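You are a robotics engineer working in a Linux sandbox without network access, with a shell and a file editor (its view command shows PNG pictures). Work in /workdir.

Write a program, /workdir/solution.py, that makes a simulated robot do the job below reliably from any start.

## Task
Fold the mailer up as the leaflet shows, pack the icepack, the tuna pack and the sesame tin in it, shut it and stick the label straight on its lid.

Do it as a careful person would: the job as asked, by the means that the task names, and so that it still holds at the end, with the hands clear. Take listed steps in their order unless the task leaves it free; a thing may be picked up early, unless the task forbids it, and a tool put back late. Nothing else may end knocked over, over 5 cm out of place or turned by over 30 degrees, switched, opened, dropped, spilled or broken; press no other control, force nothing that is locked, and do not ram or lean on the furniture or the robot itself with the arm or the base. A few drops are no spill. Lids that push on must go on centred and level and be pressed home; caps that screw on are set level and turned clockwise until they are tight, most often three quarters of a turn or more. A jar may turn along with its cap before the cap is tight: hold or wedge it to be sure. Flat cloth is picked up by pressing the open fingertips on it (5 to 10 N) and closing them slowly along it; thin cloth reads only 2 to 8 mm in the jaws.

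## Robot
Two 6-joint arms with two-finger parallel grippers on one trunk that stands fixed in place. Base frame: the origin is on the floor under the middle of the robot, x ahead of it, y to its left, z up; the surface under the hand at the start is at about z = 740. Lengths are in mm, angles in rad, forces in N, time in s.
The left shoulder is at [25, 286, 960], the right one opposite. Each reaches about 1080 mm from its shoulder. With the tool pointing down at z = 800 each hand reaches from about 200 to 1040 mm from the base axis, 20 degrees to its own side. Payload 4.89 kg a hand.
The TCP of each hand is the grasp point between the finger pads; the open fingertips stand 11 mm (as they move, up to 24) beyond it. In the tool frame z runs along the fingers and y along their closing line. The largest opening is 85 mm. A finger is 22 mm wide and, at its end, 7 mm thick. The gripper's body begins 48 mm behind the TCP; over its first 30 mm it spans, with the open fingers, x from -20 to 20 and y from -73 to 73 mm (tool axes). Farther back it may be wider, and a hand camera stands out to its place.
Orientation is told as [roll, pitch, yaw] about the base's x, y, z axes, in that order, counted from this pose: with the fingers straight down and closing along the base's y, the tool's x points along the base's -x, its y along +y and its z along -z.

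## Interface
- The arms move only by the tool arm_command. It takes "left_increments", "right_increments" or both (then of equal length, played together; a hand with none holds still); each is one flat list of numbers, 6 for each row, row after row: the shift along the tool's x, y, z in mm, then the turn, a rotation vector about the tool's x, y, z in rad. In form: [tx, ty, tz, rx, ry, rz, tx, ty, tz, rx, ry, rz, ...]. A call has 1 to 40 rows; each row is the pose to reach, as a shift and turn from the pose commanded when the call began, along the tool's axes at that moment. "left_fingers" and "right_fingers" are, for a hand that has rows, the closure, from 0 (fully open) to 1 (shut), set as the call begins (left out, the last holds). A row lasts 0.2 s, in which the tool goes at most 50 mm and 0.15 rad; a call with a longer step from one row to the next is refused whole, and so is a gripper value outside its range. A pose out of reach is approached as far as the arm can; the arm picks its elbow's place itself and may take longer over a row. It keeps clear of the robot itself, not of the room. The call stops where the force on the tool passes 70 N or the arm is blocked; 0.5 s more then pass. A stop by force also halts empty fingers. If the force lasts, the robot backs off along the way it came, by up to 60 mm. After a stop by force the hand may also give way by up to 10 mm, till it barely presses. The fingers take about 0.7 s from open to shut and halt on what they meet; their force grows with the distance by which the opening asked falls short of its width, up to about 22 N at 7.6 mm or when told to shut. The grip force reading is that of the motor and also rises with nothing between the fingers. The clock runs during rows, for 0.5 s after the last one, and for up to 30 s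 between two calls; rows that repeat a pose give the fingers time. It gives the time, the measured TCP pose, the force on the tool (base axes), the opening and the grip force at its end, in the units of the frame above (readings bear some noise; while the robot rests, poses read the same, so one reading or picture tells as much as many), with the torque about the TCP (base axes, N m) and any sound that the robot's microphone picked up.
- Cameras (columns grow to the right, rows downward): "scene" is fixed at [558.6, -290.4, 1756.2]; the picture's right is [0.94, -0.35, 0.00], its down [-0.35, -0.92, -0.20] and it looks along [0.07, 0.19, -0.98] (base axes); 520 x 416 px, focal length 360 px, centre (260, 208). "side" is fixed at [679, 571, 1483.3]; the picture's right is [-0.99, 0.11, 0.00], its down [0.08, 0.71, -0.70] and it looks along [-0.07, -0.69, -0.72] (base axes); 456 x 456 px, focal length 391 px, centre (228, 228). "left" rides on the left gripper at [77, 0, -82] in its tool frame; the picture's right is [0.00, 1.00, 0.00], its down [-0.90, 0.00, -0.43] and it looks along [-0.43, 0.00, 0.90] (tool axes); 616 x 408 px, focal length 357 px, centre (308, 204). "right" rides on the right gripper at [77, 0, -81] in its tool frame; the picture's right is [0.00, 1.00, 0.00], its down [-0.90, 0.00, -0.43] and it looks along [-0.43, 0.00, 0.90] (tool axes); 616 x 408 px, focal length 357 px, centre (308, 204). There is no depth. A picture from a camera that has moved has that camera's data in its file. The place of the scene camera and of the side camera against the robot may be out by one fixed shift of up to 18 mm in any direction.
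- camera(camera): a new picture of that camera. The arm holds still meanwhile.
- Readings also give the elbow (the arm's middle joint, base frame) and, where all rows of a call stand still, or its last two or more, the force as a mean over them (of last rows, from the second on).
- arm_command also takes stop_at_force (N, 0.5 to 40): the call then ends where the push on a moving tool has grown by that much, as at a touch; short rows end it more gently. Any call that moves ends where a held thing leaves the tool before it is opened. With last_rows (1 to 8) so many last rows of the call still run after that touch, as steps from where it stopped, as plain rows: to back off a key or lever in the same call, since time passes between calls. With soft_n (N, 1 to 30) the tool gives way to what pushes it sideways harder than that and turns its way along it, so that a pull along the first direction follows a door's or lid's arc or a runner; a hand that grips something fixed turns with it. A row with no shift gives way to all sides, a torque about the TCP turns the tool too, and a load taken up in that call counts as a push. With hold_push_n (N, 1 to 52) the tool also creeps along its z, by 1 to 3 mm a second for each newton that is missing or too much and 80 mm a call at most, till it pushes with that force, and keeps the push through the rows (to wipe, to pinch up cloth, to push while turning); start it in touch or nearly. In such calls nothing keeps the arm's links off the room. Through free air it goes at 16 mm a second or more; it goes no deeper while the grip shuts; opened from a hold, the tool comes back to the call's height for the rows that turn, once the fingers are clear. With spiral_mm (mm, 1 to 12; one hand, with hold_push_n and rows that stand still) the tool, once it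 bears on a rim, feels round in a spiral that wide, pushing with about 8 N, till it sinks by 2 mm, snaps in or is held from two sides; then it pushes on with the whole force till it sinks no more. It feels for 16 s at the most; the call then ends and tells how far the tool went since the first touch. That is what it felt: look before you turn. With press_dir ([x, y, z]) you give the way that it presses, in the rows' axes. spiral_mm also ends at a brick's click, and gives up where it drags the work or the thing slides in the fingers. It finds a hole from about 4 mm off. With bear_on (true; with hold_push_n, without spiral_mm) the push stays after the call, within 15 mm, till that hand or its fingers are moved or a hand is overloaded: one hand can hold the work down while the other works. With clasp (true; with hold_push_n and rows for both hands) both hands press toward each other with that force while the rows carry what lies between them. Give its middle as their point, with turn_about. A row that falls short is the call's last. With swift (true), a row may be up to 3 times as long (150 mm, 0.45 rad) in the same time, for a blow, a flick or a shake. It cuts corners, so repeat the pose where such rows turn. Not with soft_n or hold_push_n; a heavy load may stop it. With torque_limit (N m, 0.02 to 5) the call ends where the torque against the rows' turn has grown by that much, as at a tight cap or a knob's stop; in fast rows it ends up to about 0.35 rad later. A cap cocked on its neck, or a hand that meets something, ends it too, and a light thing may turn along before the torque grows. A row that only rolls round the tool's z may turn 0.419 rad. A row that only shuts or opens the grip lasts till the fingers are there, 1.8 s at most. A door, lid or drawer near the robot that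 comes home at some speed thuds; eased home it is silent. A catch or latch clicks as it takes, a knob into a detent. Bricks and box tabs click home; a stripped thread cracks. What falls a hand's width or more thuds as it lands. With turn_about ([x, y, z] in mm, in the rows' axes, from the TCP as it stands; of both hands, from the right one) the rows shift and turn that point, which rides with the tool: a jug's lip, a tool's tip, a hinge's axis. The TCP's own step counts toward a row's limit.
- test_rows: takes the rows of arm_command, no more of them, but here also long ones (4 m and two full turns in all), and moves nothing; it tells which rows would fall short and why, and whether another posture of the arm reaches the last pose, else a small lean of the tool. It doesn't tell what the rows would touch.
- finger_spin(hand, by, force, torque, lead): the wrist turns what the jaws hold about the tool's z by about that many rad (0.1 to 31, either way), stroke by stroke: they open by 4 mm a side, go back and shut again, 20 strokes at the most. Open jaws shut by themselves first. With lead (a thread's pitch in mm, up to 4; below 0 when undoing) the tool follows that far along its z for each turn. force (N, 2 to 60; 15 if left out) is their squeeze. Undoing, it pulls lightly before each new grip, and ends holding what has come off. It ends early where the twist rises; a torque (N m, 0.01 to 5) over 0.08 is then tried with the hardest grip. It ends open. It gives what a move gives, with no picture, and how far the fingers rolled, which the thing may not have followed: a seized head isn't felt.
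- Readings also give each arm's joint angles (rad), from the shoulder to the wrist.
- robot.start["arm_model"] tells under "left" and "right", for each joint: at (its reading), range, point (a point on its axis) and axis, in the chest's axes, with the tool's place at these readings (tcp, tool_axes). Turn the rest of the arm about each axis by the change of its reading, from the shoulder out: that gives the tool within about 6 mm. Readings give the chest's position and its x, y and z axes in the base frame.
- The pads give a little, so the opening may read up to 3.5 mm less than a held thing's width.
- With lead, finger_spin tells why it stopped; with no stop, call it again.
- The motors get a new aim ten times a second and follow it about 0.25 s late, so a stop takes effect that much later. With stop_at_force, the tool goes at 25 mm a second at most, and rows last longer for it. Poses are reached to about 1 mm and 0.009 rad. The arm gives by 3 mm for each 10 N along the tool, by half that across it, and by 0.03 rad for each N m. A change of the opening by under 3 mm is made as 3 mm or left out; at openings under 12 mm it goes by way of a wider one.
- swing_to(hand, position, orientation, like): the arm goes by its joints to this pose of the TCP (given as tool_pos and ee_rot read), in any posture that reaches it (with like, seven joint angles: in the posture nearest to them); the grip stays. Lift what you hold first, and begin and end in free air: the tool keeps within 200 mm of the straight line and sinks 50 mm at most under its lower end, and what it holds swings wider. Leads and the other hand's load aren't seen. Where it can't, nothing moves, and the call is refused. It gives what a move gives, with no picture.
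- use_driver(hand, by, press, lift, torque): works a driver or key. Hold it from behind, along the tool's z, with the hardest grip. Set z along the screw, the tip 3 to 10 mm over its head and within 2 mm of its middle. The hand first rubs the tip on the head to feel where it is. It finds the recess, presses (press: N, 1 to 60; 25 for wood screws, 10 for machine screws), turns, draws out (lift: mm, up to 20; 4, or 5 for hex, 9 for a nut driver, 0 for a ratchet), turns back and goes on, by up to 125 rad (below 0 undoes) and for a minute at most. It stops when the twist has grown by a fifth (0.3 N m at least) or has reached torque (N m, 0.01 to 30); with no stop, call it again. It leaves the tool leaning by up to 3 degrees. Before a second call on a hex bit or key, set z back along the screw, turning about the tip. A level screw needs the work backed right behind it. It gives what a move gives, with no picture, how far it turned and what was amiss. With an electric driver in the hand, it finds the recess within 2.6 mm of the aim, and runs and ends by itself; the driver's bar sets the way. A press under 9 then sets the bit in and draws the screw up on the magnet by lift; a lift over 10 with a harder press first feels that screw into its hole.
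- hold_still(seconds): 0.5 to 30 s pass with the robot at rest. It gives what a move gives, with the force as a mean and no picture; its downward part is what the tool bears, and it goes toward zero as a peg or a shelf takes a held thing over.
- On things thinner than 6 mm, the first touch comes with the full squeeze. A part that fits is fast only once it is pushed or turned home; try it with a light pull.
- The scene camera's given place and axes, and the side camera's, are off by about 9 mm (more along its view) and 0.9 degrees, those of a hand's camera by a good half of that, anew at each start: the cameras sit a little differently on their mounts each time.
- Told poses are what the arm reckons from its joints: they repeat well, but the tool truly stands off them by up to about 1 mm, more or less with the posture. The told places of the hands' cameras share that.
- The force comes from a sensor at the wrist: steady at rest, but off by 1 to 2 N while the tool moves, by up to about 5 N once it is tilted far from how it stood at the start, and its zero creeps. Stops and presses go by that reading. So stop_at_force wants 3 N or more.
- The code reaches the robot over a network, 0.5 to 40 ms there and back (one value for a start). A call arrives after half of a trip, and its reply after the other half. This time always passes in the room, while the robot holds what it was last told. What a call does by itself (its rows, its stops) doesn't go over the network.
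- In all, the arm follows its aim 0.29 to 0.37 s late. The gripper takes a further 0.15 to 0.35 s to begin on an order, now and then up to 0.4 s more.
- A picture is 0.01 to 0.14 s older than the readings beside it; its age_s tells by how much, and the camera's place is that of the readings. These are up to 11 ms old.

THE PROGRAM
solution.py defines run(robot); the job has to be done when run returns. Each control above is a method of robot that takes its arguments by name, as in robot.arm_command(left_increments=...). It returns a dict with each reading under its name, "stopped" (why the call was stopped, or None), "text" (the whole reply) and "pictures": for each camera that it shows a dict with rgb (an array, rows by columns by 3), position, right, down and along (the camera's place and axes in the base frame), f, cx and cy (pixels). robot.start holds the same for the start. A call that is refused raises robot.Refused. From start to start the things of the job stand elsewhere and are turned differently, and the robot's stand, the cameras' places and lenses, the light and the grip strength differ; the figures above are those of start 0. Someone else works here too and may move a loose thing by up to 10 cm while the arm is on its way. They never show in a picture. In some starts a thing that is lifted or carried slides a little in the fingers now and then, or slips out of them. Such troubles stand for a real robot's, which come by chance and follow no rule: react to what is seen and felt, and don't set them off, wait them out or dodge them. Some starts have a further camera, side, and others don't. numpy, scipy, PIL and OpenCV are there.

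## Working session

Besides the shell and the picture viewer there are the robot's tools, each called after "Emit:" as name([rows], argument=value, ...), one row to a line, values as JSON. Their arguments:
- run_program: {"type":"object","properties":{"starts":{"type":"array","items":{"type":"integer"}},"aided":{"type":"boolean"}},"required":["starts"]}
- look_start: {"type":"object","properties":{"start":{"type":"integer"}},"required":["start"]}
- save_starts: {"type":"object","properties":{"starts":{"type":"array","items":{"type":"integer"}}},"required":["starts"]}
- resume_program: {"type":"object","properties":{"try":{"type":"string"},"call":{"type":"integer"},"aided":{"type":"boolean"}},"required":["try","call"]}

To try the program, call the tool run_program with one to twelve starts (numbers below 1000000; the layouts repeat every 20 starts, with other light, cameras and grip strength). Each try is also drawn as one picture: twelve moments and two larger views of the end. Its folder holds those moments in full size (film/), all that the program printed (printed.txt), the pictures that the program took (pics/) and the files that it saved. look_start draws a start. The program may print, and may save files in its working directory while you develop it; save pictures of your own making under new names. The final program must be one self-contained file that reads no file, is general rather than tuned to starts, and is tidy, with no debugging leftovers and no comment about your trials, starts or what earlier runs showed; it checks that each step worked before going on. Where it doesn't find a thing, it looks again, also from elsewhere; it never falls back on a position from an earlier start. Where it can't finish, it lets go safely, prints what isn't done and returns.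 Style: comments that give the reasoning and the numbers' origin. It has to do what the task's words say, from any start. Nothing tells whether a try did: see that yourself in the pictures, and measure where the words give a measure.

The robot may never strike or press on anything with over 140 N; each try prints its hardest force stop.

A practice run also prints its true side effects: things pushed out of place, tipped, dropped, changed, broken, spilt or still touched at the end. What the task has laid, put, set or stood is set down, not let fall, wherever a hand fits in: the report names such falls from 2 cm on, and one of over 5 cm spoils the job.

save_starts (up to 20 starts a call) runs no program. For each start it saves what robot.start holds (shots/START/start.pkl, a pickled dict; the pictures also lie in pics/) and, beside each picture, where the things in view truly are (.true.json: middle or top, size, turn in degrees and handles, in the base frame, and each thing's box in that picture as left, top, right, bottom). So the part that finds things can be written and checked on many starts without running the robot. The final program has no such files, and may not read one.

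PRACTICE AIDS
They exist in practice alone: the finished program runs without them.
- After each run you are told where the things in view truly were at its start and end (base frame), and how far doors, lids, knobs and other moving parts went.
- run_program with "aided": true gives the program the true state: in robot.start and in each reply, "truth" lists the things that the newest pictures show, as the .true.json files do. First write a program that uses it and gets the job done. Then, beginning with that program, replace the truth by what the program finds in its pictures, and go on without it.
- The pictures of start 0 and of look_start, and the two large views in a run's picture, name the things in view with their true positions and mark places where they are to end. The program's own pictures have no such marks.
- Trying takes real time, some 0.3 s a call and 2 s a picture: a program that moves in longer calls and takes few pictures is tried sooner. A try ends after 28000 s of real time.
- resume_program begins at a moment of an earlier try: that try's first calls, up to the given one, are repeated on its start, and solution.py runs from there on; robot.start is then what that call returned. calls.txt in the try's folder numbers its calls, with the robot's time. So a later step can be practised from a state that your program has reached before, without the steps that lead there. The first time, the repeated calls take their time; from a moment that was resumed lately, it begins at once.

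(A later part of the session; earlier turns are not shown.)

View /workdir/tmp/m.png

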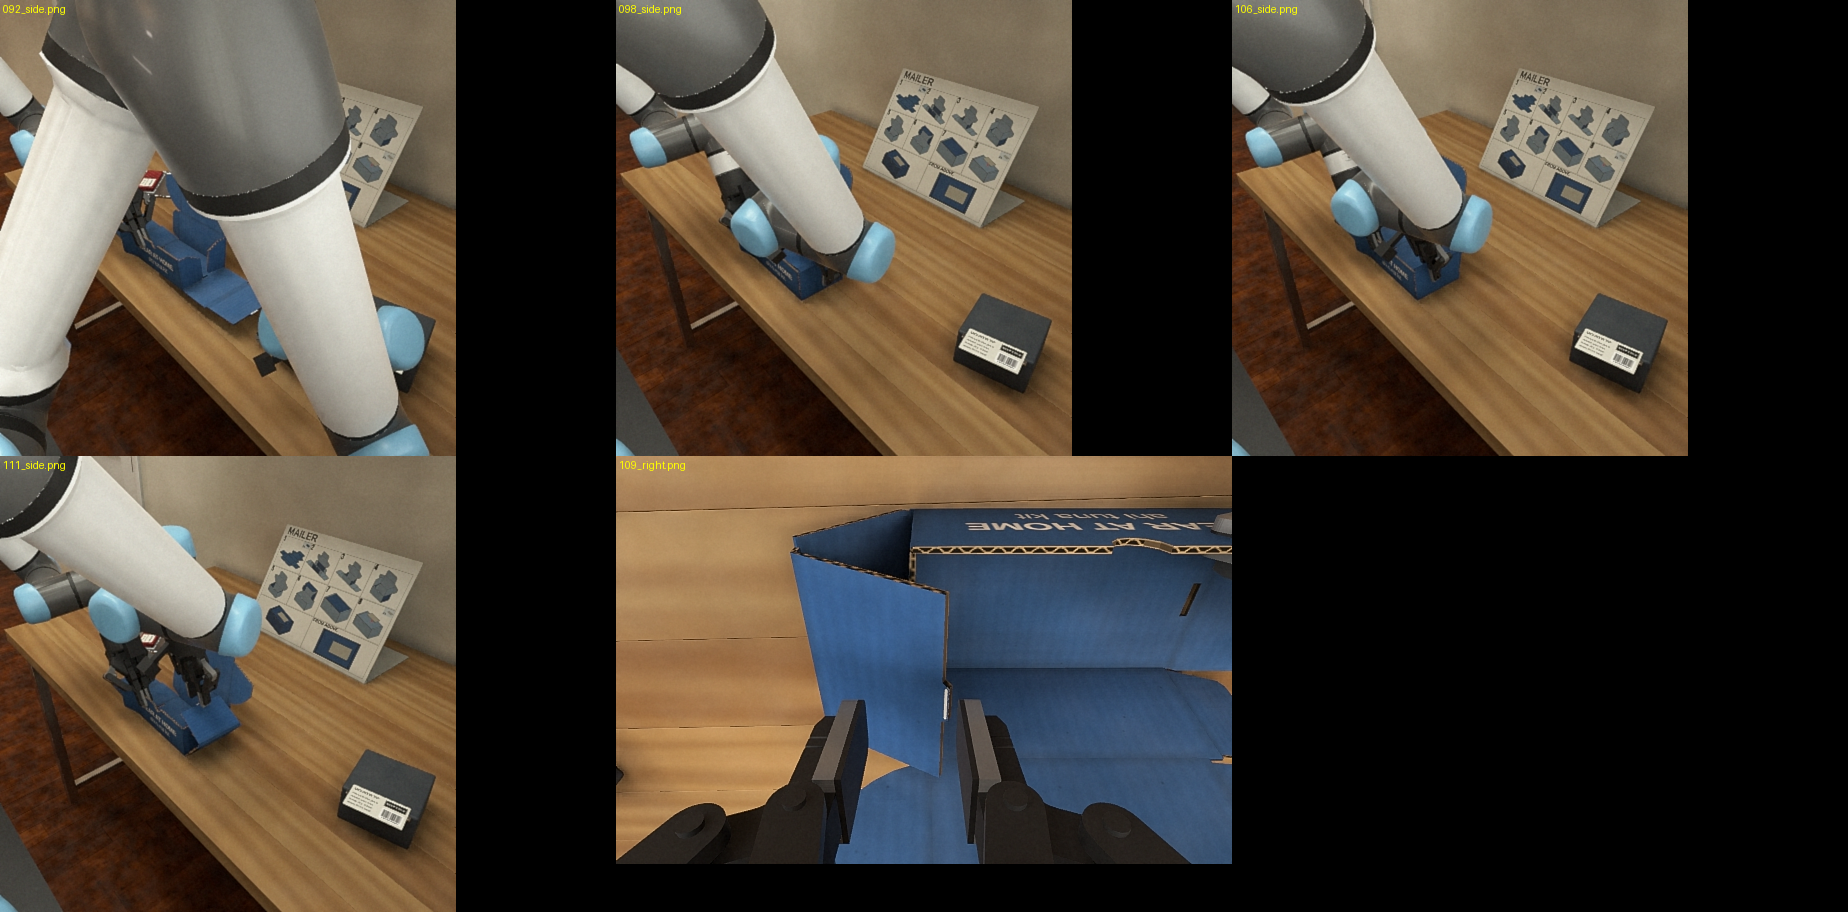

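```bash
cd /workdir; ls dev; cat dev/mk; wc -l dev/*.py; cat dev/lib0.py dev/lib1.py dev/lib2.py
```

```text
e1.py
e2.py
e3.py
e4.py
e5.py
e6.py
e7.py
e8.py
e9.py
fake.py
g.py
kin.py
lib0.py
lib1.py
lib2.py
lib3.py
mk
mont.py
off.py
ortho.py
s1.py
s2.py
s3.py
#!/bin/bash
cd /workdir; cat dev/lib0.py dev/lib1.py dev/lib2.py dev/lib3.py dev/s*.py dev/$1.py > solution.py; python3 -m py_compile solution.py
   21 dev/e1.py
   16 dev/e2.py
   25 dev/e3.py
   24 dev/e4.py
   27 dev/e5.py
    4 dev/e6.py
    8 dev/e7.py
   10 dev/e8.py
   10 dev/e9.py
  133 dev/fake.py
   20 dev/g.py
   25 dev/kin.py
   56 dev/lib0.py
   60 dev/lib1.py
   45 dev/lib2.py
  106 dev/lib3.py
   12 dev/mont.py
    8 dev/off.py
   17 dev/ortho.py
   20 dev/s1.py
   36 dev/s2.py
   26 dev/s3.py
  709 total
import numpy as np, cv2, pickle, time
from scipy.spatial.transform import Rotation as Rot, Slerp
R0 = np.diag([-1.0, 1.0, -1.0])
def rpy2R(e): return Rot.from_euler('xyz', e).as_matrix() @ R0
def R2rpy(R): return Rot.from_matrix(R @ R0).as_euler('xyz')
def rz(a): return Rot.from_euler('z', a).as_matrix()
def ry(a): return Rot.from_euler('y', a).as_matrix()
def rx(a): return Rot.from_euler('x', a).as_matrix()
rad = np.radians
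def V(*a): return np.array(a, float)

class Bot:
    def __init__(s, robot):
        s.r = robot; s.last = robot.start
        s.cmd = {h: s.meas(h) for h in ('left', 'right')}
    def meas(s, h):
        return np.array(s.last[h + '_tool_pos'], float), rpy2R(s.last[h + '_ee_rot'])
    def move(s, goals, step=40, astep=0.13, fingers=None, hold=0, **kw):
        # goals: {hand: [(p,R),...]}
        n = None; paths = {}
        K = len(next(iter(goals.values())))
        cur = {h: s.cmd[h] for h in goals}
        for h in goals: paths[h] = []
        for k in range(K):
            n = 1
            for h in goals:
                p, R = goals[h][k]; p0, Ra = cur[h]
                n = max(n, int(np.ceil(np.linalg.norm(p - p0) / step)), int(np.ceil(Rot.from_matrix(Ra.T @ R).magnitude() / astep)))
            for h in goals:
                p, R = goals[h][k]; p0, Ra = cur[h]
                rv = Rot.from_matrix(Ra.T @ R).as_rotvec()
                for i in range(1, n + 1):
                    paths[h].append((p0 + (p - p0) * i / n, Ra @ Rot.from_rotvec(rv * i / n).as_matrix()))
                cur[h] = (np.array(p, float), R)
        for h in goals: paths[h] += [paths[h][-1]] * hold
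        N = len(next(iter(paths.values())))
        for a in range(0, N, 40):
            args = dict(kw)
            for h in goals:
                p0, Ra = s.cmd[h]; rows = []
                for p, R in paths[h][a:a + 40]:
                    rows += list(Ra.T @ (p - p0)) + list(Rot.from_matrix(Ra.T @ R).as_rotvec())
                args[h + '_increments'] = [float(v) for v in rows]
                if fingers and h in fingers: args[h + '_fingers'] = float(fingers[h])
            s.last = s.r.arm_command(**args)
            if s.last['stopped']:
                for h in goals: s.cmd[h] = s.meas(h)
                if 'held thing left' in s.last['stopped'] and not kw.get('stop_at_force'):
                    k = a + int(s.last['stopped'].split('row ')[1].split()[0]); print('(let go, going on)')
                    if k < N: return s.move({h: paths[h][k:] for h in goals}, step=step, astep=astep, **kw)
                break
            for h in goals: s.cmd[h] = paths[h][a:a + 40][-1]
        return s.last
    def pic(s, cam):
        r = s.r.camera(camera=cam)
        return r
SHORT={'mailer front wall':'FW','mailer back wall':'BW','mailer lid':'LID','mailer tuck flap':'TUCK'}
for s_,c_ in (('left','L'),('right','R')):
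    for n_,k_ in (('front ear','fe'),('back ear','be'),('outer wall','out'),('wall top','top'),('inner wall','in'),('lid wing','wing')):
        SHORT[f'mailer {s_} {n_}']=c_+k_
def unit(v):
    v=np.array(v,float); return v/np.linalg.norm(v)
def frame(z,y=None,x=None):
    z=unit(z)
    if y is not None:
        y=np.array(y,float); y=unit(y-z*(y@z)); x=np.cross(y,z)
    else:
        x=np.array(x,float); x=unit(x-z*(x@z)); y=np.cross(z,x)
    return np.stack([x,y,z],1)
class X(Bot):
    def __init__(s,robot):
        super().__init__(robot); s.out=[]; s.T={}
        s.setM()
    def truth(s,r=None):
        r=r or s.last
        return {t['name']:t for t in r.get('truth',[])}
    def setM(s,c=None,yaw=None):
        if c is None:
            t=s.truth()['mailer']; c=t['centre']; yaw=rad(t['yaw']+90)
        s.c=V(c[0],c[1],740); s.M=rz(yaw)
    def P(s,tip,R,off=(0,0,24)):
        Rw=s.M@R
        return (s.c+s.M@np.array(tip,float)-Rw@np.array(off,float),Rw)
    def tip(s,h,off=(0,0,24),cmd=False):
        p,R=s.cmd[h] if cmd else s.meas(h)
        return s.M.T@(p+R@np.array(off,float)-s.c)
    def log(s,tag,hs=('left','right')):
        r=s.last; T=s.truth()
        o=f"[{tag}] t={r['clock']}"
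        if r['stopped']: o+=f" STOP({r['stopped'][:70]})"
        for h in hs:
            F=s.M.T@np.array(r.get(h+'_mean force',r[h+'_contact_force']))
            o+=f" | {h[0]} tip{np.round(s.tip(h),1)} e{np.round(s.tip(h)-s.tip(h,cmd=True),1)} F{np.round(F,1)} g{r[h+'_finger_gap']}"
        if 'mailer' in T: o+=f" | M{T['mailer']['centre']} {T['mailer']['yaw']} t{T['mailer']['tilt']}"
        o+=' '+' '.join(f"{k}={T[n]['now']:.0f}" for n,k in SHORT.items() if n in T and abs(T[n]['now'])>0.5)
        for k in r:
            if 'sound' in k or 'hear' in k: o+=f" {k}:{r[k]}"
        print(o)
    def snap(s,*cams):
        for c in cams:
            r=s.pic(c); r['state']={k:v for k,v in s.last.items() if k!='pictures'}; s.out.append(r)
            if 'truth' in r: s.last['truth']=r['truth']
    def save(s): pickle.dump(s.out,open('out.pkl','wb'))
np.set_printoptions(suppress=True,linewidth=200)
def _dir(s,h,d): return [float(v) for v in s.cmd[h][1].T@s.M@unit(d)]
X.dir=_dir
def _bear(s,h,n,d=(0,0,-1),rows=8):
    s.move({h:[s.cmd[h]]},hold=rows,hold_push_n=n,bear_on=True,press_dir=s.dir(h,d)); 
X.bear=_bear
def tipz(gap):
    # fingertip distance beyond the TCP as a function of the opening
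    y=gap/2+12.5
    return 24-(57.1*np.cos(np.arcsin(0/57.1))-np.sqrt(57.1**2-(gap/2-5.0)**2))*0.93+0.2
def ang(b,k):
    n=[n for n,v in SHORT.items() if v==k][0]; T=b.truth()
    return T[n]['now'] if n in T else np.nan
SIDE={'left':1,'right':-1}; OTHER={'left':'right','right':'left'}
UP=V(0,0,1)
def lean(x=0,y=0,cam=(-1,0,0)):
    """Tool leaning by x, y degrees toward the mailer's +x, +y; camera side toward cam."""
    return frame(-V(np.tan(rad(x)),np.tan(rad(y)),1),x=cam)
CLOSED=np.array([(sx*x,sy*y,z) for sx in(1,-1) for sy in (1,-1) for x,y,z in ((9,6.5,24),(11,6.5,22),(7.5,13,17.5))])
def support(R,d):
    """Point of the shut fingertips (tool axes) that is foremost along d; centred where several tie."""
    h=CLOSED@(R.T@d); w=np.exp((h-h.max())/0.7); p=w@CLOSED/w.sum()
    return p+(R.T@d)*(h.max()-p@(R.T@d))
class Y(X):
    def Q(s,p,R,d): return s.P(p,R,support(R,np.array(d,float)))
    def mv(s,h,poses,f=None,**kw):
        return s.move({h:poses},fingers=None if f is None else {h:f},**kw)
    def sync(s,h): s.cmd[h]=s.meas(h)
    def F(s,h): return s.M.T@np.array(s.last.get(h+'_mean force',s.last[h+'_contact_force']))
    def rel(s,h,d,**kw):
        p,R=s.cmd[h]; return s.mv(h,[(p+s.M@np.array(d,float),R)],**kw)
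    def hold(s,h,x,y,R,n=35,via=None):
        s.mv(h,(via or [])+[s.Q((x,y,18),R,-UP),s.Q((x,y,10),R,-UP),s.Q((x,y,4),R,-UP)],f=1,step=30)
        s.bear(h,n,rows=8); s.sync(h)
    def unhold(s,h,dz=15):
        s.sync(h); s.rel(h,(0,0,dz+12),step=10); s.sync(h)
    def retruth(s,cam='scene'):
        s.snap(cam); T=s.truth()
        t=T['mailer']; ys=[]
        s.setM(t['centre'],rad(t['yaw']+90))
    def edge_lift(s,h,hinge,e,r,n_in,R,top,push,gap=45):
        """hinge: point of the crease abreast of the contact; e: flat direction; n_in: into the edge."""
        sg=np.sign(R[:,1]@-n_in); off=(0,sg*gap/2,tipz(gap))
        edge=hinge+e*r; edge[2]=0
        s.mv(h,[s.P(edge-n_in*8+UP*50,R,off),s.P(edge-n_in*8+UP*7,R,off)],f=1-gap/85.,step=30,hold=1)
        s.mv(h,[s.P(edge-n_in*8-UP*4,R,off)],step=1.5,stop_at_force=3)
        t=s.tip(h,off); z0=t[2]
        s.mv(h,[s.P(t+n_in*16+UP*0.2,R,off)],step=1.5,stop_at_force=3)
        print('edge lift: table',z0.round(1),'edge',((s.tip(h,off)-edge)@n_in).round(1),bool(s.last['stopped']))
        ax=np.cross(e,UP)
        def turn(a): return Rot.from_rotvec(ax*rad(a)).as_matrix()
        s.mv(h,[s.cmd[h]],hold=5,hold_push_n=push,press_dir=s.dir(h,n_in))
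        A=np.linspace(0,top,4); A=list(A)+[top*0.6]
        for a0,a1 in zip(A,A[1:]):
            s.sync(h); t=s.tip(h,off)
            s.mv(h,[s.P(t+(turn(a)-turn(a0))@e*r,R,off) for a in np.linspace(a0,a1,5)[1:]],step=10,hold_push_n=push,press_dir=s.dir(h,turn((a0+a1)/2)@n_in))
            s.log('lift',[h])
        s.sync(h); s.rel(h,turn(A[-1])@-n_in*14,step=7); s.sync(h)
```

```bash
cd /workdir; cat dev/lib3.py dev/s1.py dev/s2.py dev/s3.py dev/e9.py
```

```text
W,H='W','H'
class Z(Bot):
    """Everything in the mailer's frame, mirrored so that the worker W is on the -y side and the holder H on +y."""
    def __init__(s,robot):
        super().__init__(robot); s.out=[]; s.TT={}; s.note(); s.mirror(1)
    def note(s,r=None):
        for t in (r or s.last).get('truth',[]): s.TT[t['name']]=t
    def mirror(s,m):
        s.m=m; s.S=np.diag([1.,m,1.]); s.h={W:'right',H:'left'} if m>0 else {W:'left',H:'right'}
    def setM(s,c,yaw): s.c=V(c[0],c[1],740); s.M=rz(yaw)
    def retruth(s,cam='scene'):
        if cam: s.snap(cam)
        T={t['name']:t for t in s.last['truth']}; t=T['mailer']; yaw=rad(t['yaw']+90)
        pv=[(T[n]['pivot'],p) for n,p in (('mailer left inner wall',165),('mailer right inner wall',-165),('mailer left outer wall',88.5),('mailer right outer wall',-88.5)) if n in T and (abs(p)<100 or abs(T.get(n.replace('inner','outer'),{'now':9})['now'])<2)]
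        s.setM(t['centre'],yaw)
        if len(pv)>=2 and max(p for _,p in pv)-min(p for _,p in pv)>170:
            A=np.array([q[:2] for q,_ in pv]); y=np.array([p for _,p in pv]); k=np.polyfit(y,A,1)
            s.setM((k[1]+V(*t['centre'][:2]))/2,np.arctan2(-k[0][0],k[0][1]))
        print('pose',s.c[:2].round(1),np.degrees(np.arctan2(s.M[1,0],s.M[0,0])).round(1))
    def world(s,pose): return s.c+s.M@s.S@pose[0], s.M@s.S@pose[1]@s.S
    def local(s,pose): return s.S@s.M.T@(pose[0]-s.c), s.S@s.M.T@pose[1]@s.S
    def at(s,h): return s.local(s.meas(s.h[h]))
    def aim(s,h): return s.local(s.cmd[s.h[h]])
    def tip(s,h,off=(0,0,24)): p,R=s.at(h); return p+R@np.array(off,float)
    def F(s,h): h=s.h[h]; return s.S@s.M.T@np.array(s.last.get(h+'_mean force',s.last[h+'_contact_force']))
    def gap(s,h): return s.last[s.h[h]+'_finger_gap']
    def sync(s,h): s.cmd[s.h[h]]=s.meas(s.h[h])
    def go(s,paths,gaps=None,press=None,**kw):
        if press is not None: kw['press_dir']=[float(v) for v in s.cmd[s.h[next(iter(paths))]][1].T@s.M@s.S@unit(press)]
        n=max(len(p) for p in paths.values())
        s.move({s.h[h]:[s.world(q) for q in p+[p[-1]]*(n-len(p))] for h,p in paths.items()},fingers={s.h[h]:min(1,max(0,1-g/85.)) for h,g in (gaps or {}).items() if g is not None},**kw)
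        s.note()
        if 'hold_push_n' in kw:
            for h in paths: s.sync(h)
        elif s.last['stopped'] and 'stop_at_force' not in kw: print('!! stopped',s.last['stopped'])
        else:
            for h in paths:
                e=np.linalg.norm(s.at(h)[0]-s.aim(h)[0])
                if e>18: print('!! short by',e.round(),s.last['text'][-200:]); s.sync(h)
        return bool(s.last['stopped'])
    def mv(s,h,path,gap=None,**kw): return s.go({h:path},{h:gap},**kw)
    def rel(s,h,d,**kw): p,R=s.aim(h); return s.mv(h,[(p+np.array(d,float),R)],**kw)
    def hold(s,x,y,R,n=40,via=(),h=H,z=3):
        s.mv(h,list(via)+[Q((x,y,z+15),R,-UP),Q((x,y,z+7),R,-UP),Q((x,y,z+1),R,-UP)],gap=0,step=30)
        s.mv(h,[s.aim(h)],hold=8,hold_push_n=n,bear_on=True,press=-UP)
    def unhold(s,dz=15,h=H):
        s.sync(h); s.rel(h,(0,0,dz),step=5); s.sync(h)
    def ang(s,k):
        if k[0] in 'WH': k={W:'RL',H:'LR'}[k[0]][s.m<0]+k[1:]
        n=[n for n,v in SHORT.items() if v==k][0]
        return s.TT[n]['now'] if n in s.TT else np.nan
    def log(s,tag,hs=(W,),off=(0,0,24)):
        r=s.last; T={t['name']:t for t in r.get('truth',[])}
        o=f"[{tag}] t={r['clock']:.0f}"
        if r['stopped']: o+=f" STOP({r['stopped'][:30]})"
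        for h in hs: o+=f" |{h} {np.round(s.tip(h,off),1)} F{np.round(s.F(h),1)} g{s.gap(h)}"
        if 'mailer' in T:
            t=T['mailer']; o+=f" |M{np.round((s.S@s.M.T@(V(*t['centre'])-s.c)),0)} {t['yaw']:.0f} t{t['tilt']}"
        o+=' '+' '.join(f"{k}={T[n]['now']:.0f}" for n,k in SHORT.items() if n in T and abs(T[n]['now'])>1.5)
        for k in r:
            if 'sound' in k or 'hear' in k: o+=f" {k}:{r[k]}"
        print(o.replace('  ',' ').replace('  ',' ').replace('[ ','['))
    def snap(s,*cams):
        for c in cams:
            r=s.pic(s.h.get(c,c)); r['state']={k:v for k,v in s.last.items() if k!='pictures'}; s.out.append(r)
            if 'truth' in r: s.last['truth']=r['truth']; s.note()
    def save(s): pickle.dump(s.out,open('out.pkl','wb'))
    def meet_edge(s,edge,n_in,R,push,gap,via=()):
        off=(0,np.sign(R[:,1]@-n_in)*gap/2,tipz(gap)); edge=V(edge[0],edge[1],0)
        s.mv(W,list(via)+[P(edge-n_in*7+UP*40,R,off),P(edge-n_in*7+UP*6,R,off)],gap=gap,step=30,hold=1)
        s.mv(W,[P(edge-n_in*7-UP*1,R,off)],step=1.5,stop_at_force=3)
        t=s.tip(W,off); z0=t[2]
        if z0<0.4:
            s.rel(W,UP*(0.8-z0),hold=1); print('raised to',s.tip(W,off)[2].round(1))
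        s.rel(W,n_in*7.5,step=2)
        if type(s.r).__name__=='Fake': return off
        for k in range(4):
            s.mv(W,[s.aim(W)],hold=5,hold_push_n=push,press=n_in)
            if -s.F(W)@n_in>push*0.75: break
        print('edge: table',z0.round(1),'edge',((s.tip(W,off)-edge)@n_in).round(1),s.F(W).round(1))
        return off
    def edge_lift(s,hinge,e,r,n_in,R,top,push,gap=45,via=()):
        off=s.meet_edge(hinge+e*r,n_in,R,push,gap,via)
        ax=np.cross(e,UP)
        def turn(a): return Rot.from_rotvec(ax*rad(a)).as_matrix()
        A=np.linspace(0,top,4)
        for a0,a1 in zip(A,A[1:]):
            t=s.tip(W,off)
            s.mv(W,[P(t+(turn(a)-turn(a0))@e*r,R,off) for a in np.linspace(a0,a1,5)[1:]],step=10,hold_push_n=push,press=turn((a0+a1)/2)@n_in)
        s.log('lift',off=off)
        s.rel(W,along(e,top)*16,step=8,hold=1); s.sync(W)
        return off
    def side_lift(s,hinge,e,r,n_in,R,top,push,gap=47,via=()):
        off=s.meet_edge(hinge+e*r,n_in,R,push,gap,via)
        p,R=s.aim(W); T=[Rot.from_rotvec(np.cross(e,UP)*rad(a)).as_matrix() for a in np.linspace(0,top,13)[1:]]
        s.mv(W,[(hinge+t@(p-hinge),t@R) for t in T],hold_push_n=push,press=n_in); s.log('lift',off=off)
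        s.rel(W,-n_in*12,step=6,hold=1); s.sync(W)
def P(tip,R,off=(0,0,24)): return (np.array(tip,float)-R@np.array(off,float),R)
def Q(p,R,d): return P(p,R,support(R,np.array(d,float)))
def along(e,a): return e*np.cos(rad(a))+UP*np.sin(rad(a))
def inward(e,a): return -e*np.sin(rad(a))+UP*np.cos(rad(a))
def arc(hinge,e,a,r,out=0): return hinge+along(e,a)*r-inward(e,a)*out
EX=V(1,0,0); EY=V(0,1,0)

def fake(b,**a):
    if type(b.r).__name__=='Fake': b.r.put(**{({W:'RL',H:'LR'}[k[0]][b.m<0]+k[1:] if k[0] in 'WH' else k):v for k,v in a.items()})
def back_wall(b):
    e=EX; Hn=V(51.5,-102,1.5); RH=lean(0,50)
    n_in=unit((-0.945,0.326,0)); R=frame(-unit(UP-n_in*np.tan(rad(5))),x=(0.326,0.945,0))
    b.go({H:[Q((-10,140,100),RH,-UP)],W:[Q((120,-150,180),lean(0,0,(-1,1,0)),-UP)]},{H:0,W:45})
    b.hold(-10,156,RH,45)
    off=b.edge_lift(Hn,e,155.5,n_in,R,51,5,via=[Q((190,-105,120),R,-UP)])
    b.rel(W,(30,-40,10),gap=0); b.log('free')
    def Rp(a): return lean(np.interp(a,(40,90,125,150),(0,15,12,0)),np.interp(a,(50,110),(-50,-20)),(0,1,0))
    def push(a,r=195,y=-50,out=1.5): return Q(arc(V(51.5,y,1.5),e,a,r,out),Rp(a),inward(e,max(a,90)))
    def under(a): return P(arc(V(51.5,np.interp(a,(40,90),(-58,-50)),1.5),e,a,195,14),Rp(a))
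    b.mv(W,[P((246,-105,100),Rp(0)),P((246,-95,16),Rp(0)),P((246,-58,16),Rp(0))],step=25,hold=1); b.log('under')
    b.mv(W,[under(a) for a in np.arange(12,86,6)]+[push(a) for a in np.arange(90,121,6)],step=25,hold=1); b.log('120')
    b.mv(W,[push(120,150,-30),push(120,80,10),push(120,58,20)],step=20,hold=1); b.log('slid')
    a=120
    def over(a): p,R=push(a,58,20); return p-UP*np.interp(a,(137,146),(0,8)),R
    for A in (136,144,152,160):
        b.mv(W,[over(x) for x in np.arange(a+4,A+1,4)],step=6,hold=3); b.log(A); a=A
    b.snap('side')
    b.mv(W,[over(a) for a in np.arange(154,119,-6)]+[push(120,80,0),push(120,150,-30),push(120)]+[push(a) for a in np.arange(112,79,-8)]+[push(80,y=-130)],step=20,hold=1)
    b.log('done'); b.snap('scene','side'); b.log('done')
def front_wall(b,peak=158):
    e=-EX; y=30; Hn=V(-51.5,y,1.5)
    R=lean(-5,0,(0,-1,0))
    b.go({W:[Q((60,-190,190),lean(0,-15,(-1,1,0)),-UP),Q((-80,-120,170),lean(0,0,(-1,0,0)),-UP)]},{W:47})
    b.unhold(); b.hold(0,66,lean(0,50),45)
    off=b.edge_lift(Hn,e,70.5,EX,R,39,12,gap=47)
    fake(b,FW=14); b.log('free',off=off)
    def Rp(a): return lean(np.interp(a,(50,85,110),(-30,-5,-5)),0,(0,-1,0))
    def push(a,off,r=56,y=0): return P(arc(V(-51.5,y,1.5),e,a,r,1.5),Rp(a),off)
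    b.mv(W,[P((-135,y,30),Rp(0),off),P((-133,y,5),Rp(0),off),P((-112,y,5),Rp(0),off)],step=12)
    b.mv(W,[push(a,off,np.interp(a,(10,40),(60,56)),np.interp(a,(30,80),(y,0))) for a in np.arange(10,111,7)]+[push(a,off) for a in np.arange(101,51,-7)]+[push(52,off,100)],step=12,hold=1); b.log('back',off=off)
    b.unhold(); b.hold(10,156,lean(0,50),45)
    def R2(a): return lean(np.interp(a,(60,100,150),(-45,-30,-25)),0,(0,-1,0))
    def over(a): return Q(arc(V(-51.5,20,1.5),e,a,57,1.5)-UP*np.interp(a,(137,146),(0,8)),R2(a),inward(e,max(a,70)))
    p,R=over(35); b.mv(W,[(p+V(-40,0,40),R),(p+V(-25,0,0),R),(p,R)],gap=0,hold=1); a=35
    for A in (136,144,152,peak):
        b.mv(W,[over(x) for x in np.linspace(a,A,int((A-a)/5)+2)[1:]],step=8,hold=3); b.log(A); a=A
    b.snap('side')
    b.mv(W,[over(a) for a in np.arange(peak-6,70,-6)],step=10,hold=1)
    b.rel(W,(-30,0,60)); b.log('done')
def ear(b,sx,peak=162):
    """sx=+1 back ear, -1 front ear, on the worker's side."""
    def ps(t):
        r=np.interp(t,(60,100),(42,34)); z=np.interp(t,(60,100),(22,15)); ly=np.interp(t,(60,100),(-60,-55))
        d=V(-sx*np.sin(rad(t)),-np.cos(rad(t)),0); n=V(sx*np.cos(rad(t)),-np.sin(rad(t)),0)
        R=lean(sx*np.interp(t,(0,90,160),(25,0,-10)),ly,(-1,0,0))
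        c=V(sx*52.5,-85,z)+d*r+n*1.5
        s=support(R,-n); tip=R@(V(0,0,22)-s)
        c[2]-=tip[2]
        return P(c,R,s)
    p,R=ps(-40)
    b.mv(W,[(V(p[0]*0.6,p[1]-90,p[2]+70),R),(p+V(0,-45,10),R),(p,R)],gap=0)
    b.mv(W,[ps(t) for t in np.arange(-30,91,10)],step=12,hold=1); b.log('90')
    b.mv(W,[ps(t) for t in np.linspace(100,peak,8)],step=12,hold=3); b.log(peak)
    b.mv(W,[ps(t) for t in np.linspace(peak-10,70,9)],step=12,hold=1)
    b.rel(W,(0,-50,30)); b.log('ear')
def pinch_front(b,via=()):
    R=lean(0,30,(0,1,0)); off=(0,0,tipz(3)); p=V(-51.5,45,48)
    b.mv(H,list(via)+[P(p+V(-3,25,60),R,off)],gap=45); b.sync(H)
    b.mv(H,[P(p+V(-3,10,20),R,off),P(p,R,off)],step=15,hold=1)
    b.mv(H,[P(p,R,off)],gap=3 if type(b.r).__name__=='Fake' else 0,hold=5); b.log('pinched',[H])
def side_wall(b,x=-8):
    e=-EY; Hn=V(x,-88.5,1.5); T=V(x,-83,72); p0,R0_=b.aim(H); piv=V(0,88.5,0)
    def rolled(a): t=rx(-rad(a)); return piv+t@(p0-piv),t@R0_
    Ru=lean(0,-50)
    b.mv(W,[P((x,-275,60),Ru)],gap=0)
    if type(b.r).__name__=='Fake':
        b.r.put(**{'Rout' if b.m>0 else 'Lout':18}); b.mv(W,[P((x,-255,10),Ru),P((x,-212,10),Ru)],step=15)
    else:
        b.go({H:[rolled(4),rolled(8)],W:[P((x,-260,30),Ru),P((x,-255,10),Ru)]},step=12,hold=1); b.log('rolled',[H]); b.snap('side')
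        b.mv(W,[P((x,-212,10),Ru)],step=15)
    def up(a,g=0): return P(arc(Hn,e,a,122,8 if g==0 else 14),lean(np.interp(a,(30,80),(0,-8)),np.interp(a,(25,70),(-50,-15))),(0,g/2,tipz(g)))
    A=np.arange(10,65,6)
    b.go({W:[up(a) for a in A],H:[rolled(np.interp(a,(10,40),(8,0))*(type(b.r).__name__!='Fake')) for a in A]},step=15,hold=1); b.log('up',[W,H])
    def ps(p,g,ly): return P(p,lean(-8,ly),(0,g/2,tipz(g)))
    p,R=up(64); q,_=up(64,85)
    b.mv(W,[(p,R),((p+q)/2,R),(q,R)],gap=85,hold=2); b.log('opened')
    b.mv(W,[up(a,85) for a in np.arange(72,91,9)]+[ps(arc(T,e,a,53,np.interp(a,(100,170),(14,2))),85,-15) for a in np.arange(100,191,10)],step=20,hold=1); b.log('190',[W,H]); b.snap('side')
    for a,r in ((205,53),(220,50),(235,44),(250,39),(262,36)):
        p=arc(V(x,-81.5,71),e,a,r,1.5); ly=np.interp(a,(190,250),(-15,0)); g=(p[1]+90.5)/np.cos(rad(ly))
        b.mv(W,[ps(p,g,ly)],gap=g,step=4,hold=1); b.log(a)
    b.mv(W,[ps((x,-80,36),10,0)],gap=0,hold=4); b.log('pinch',[W,H]); b.snap('side')
def run(robot):
    b = Z(robot); b.setM((530,-29.5),rad(-3.2))
    front_wall(b); b.retruth()
    b.unhold(); b.hold(0,68,lean(0,50),30)
    b.mv(W,[Q((-100,-200,170),lean(0,-30),-UP),Q((0,-220,150),lean(0,-50),-UP)],gap=0)
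    ear(b,1); ear(b,-1); b.retruth()
    b.unhold(); pinch_front(b,[Q((-10,150,110),lean(0,45),-UP),Q((-50,130,130),lean(0,35,(-1,1,0)),-UP)])
    side_wall(b)
    b.mv(W,[b.aim(W)],gap=30,hold=3); b.log('open'); b.rel(W,(0,0,80)); b.snap(W,'scene','side'); b.log('end')
    b.save()
```

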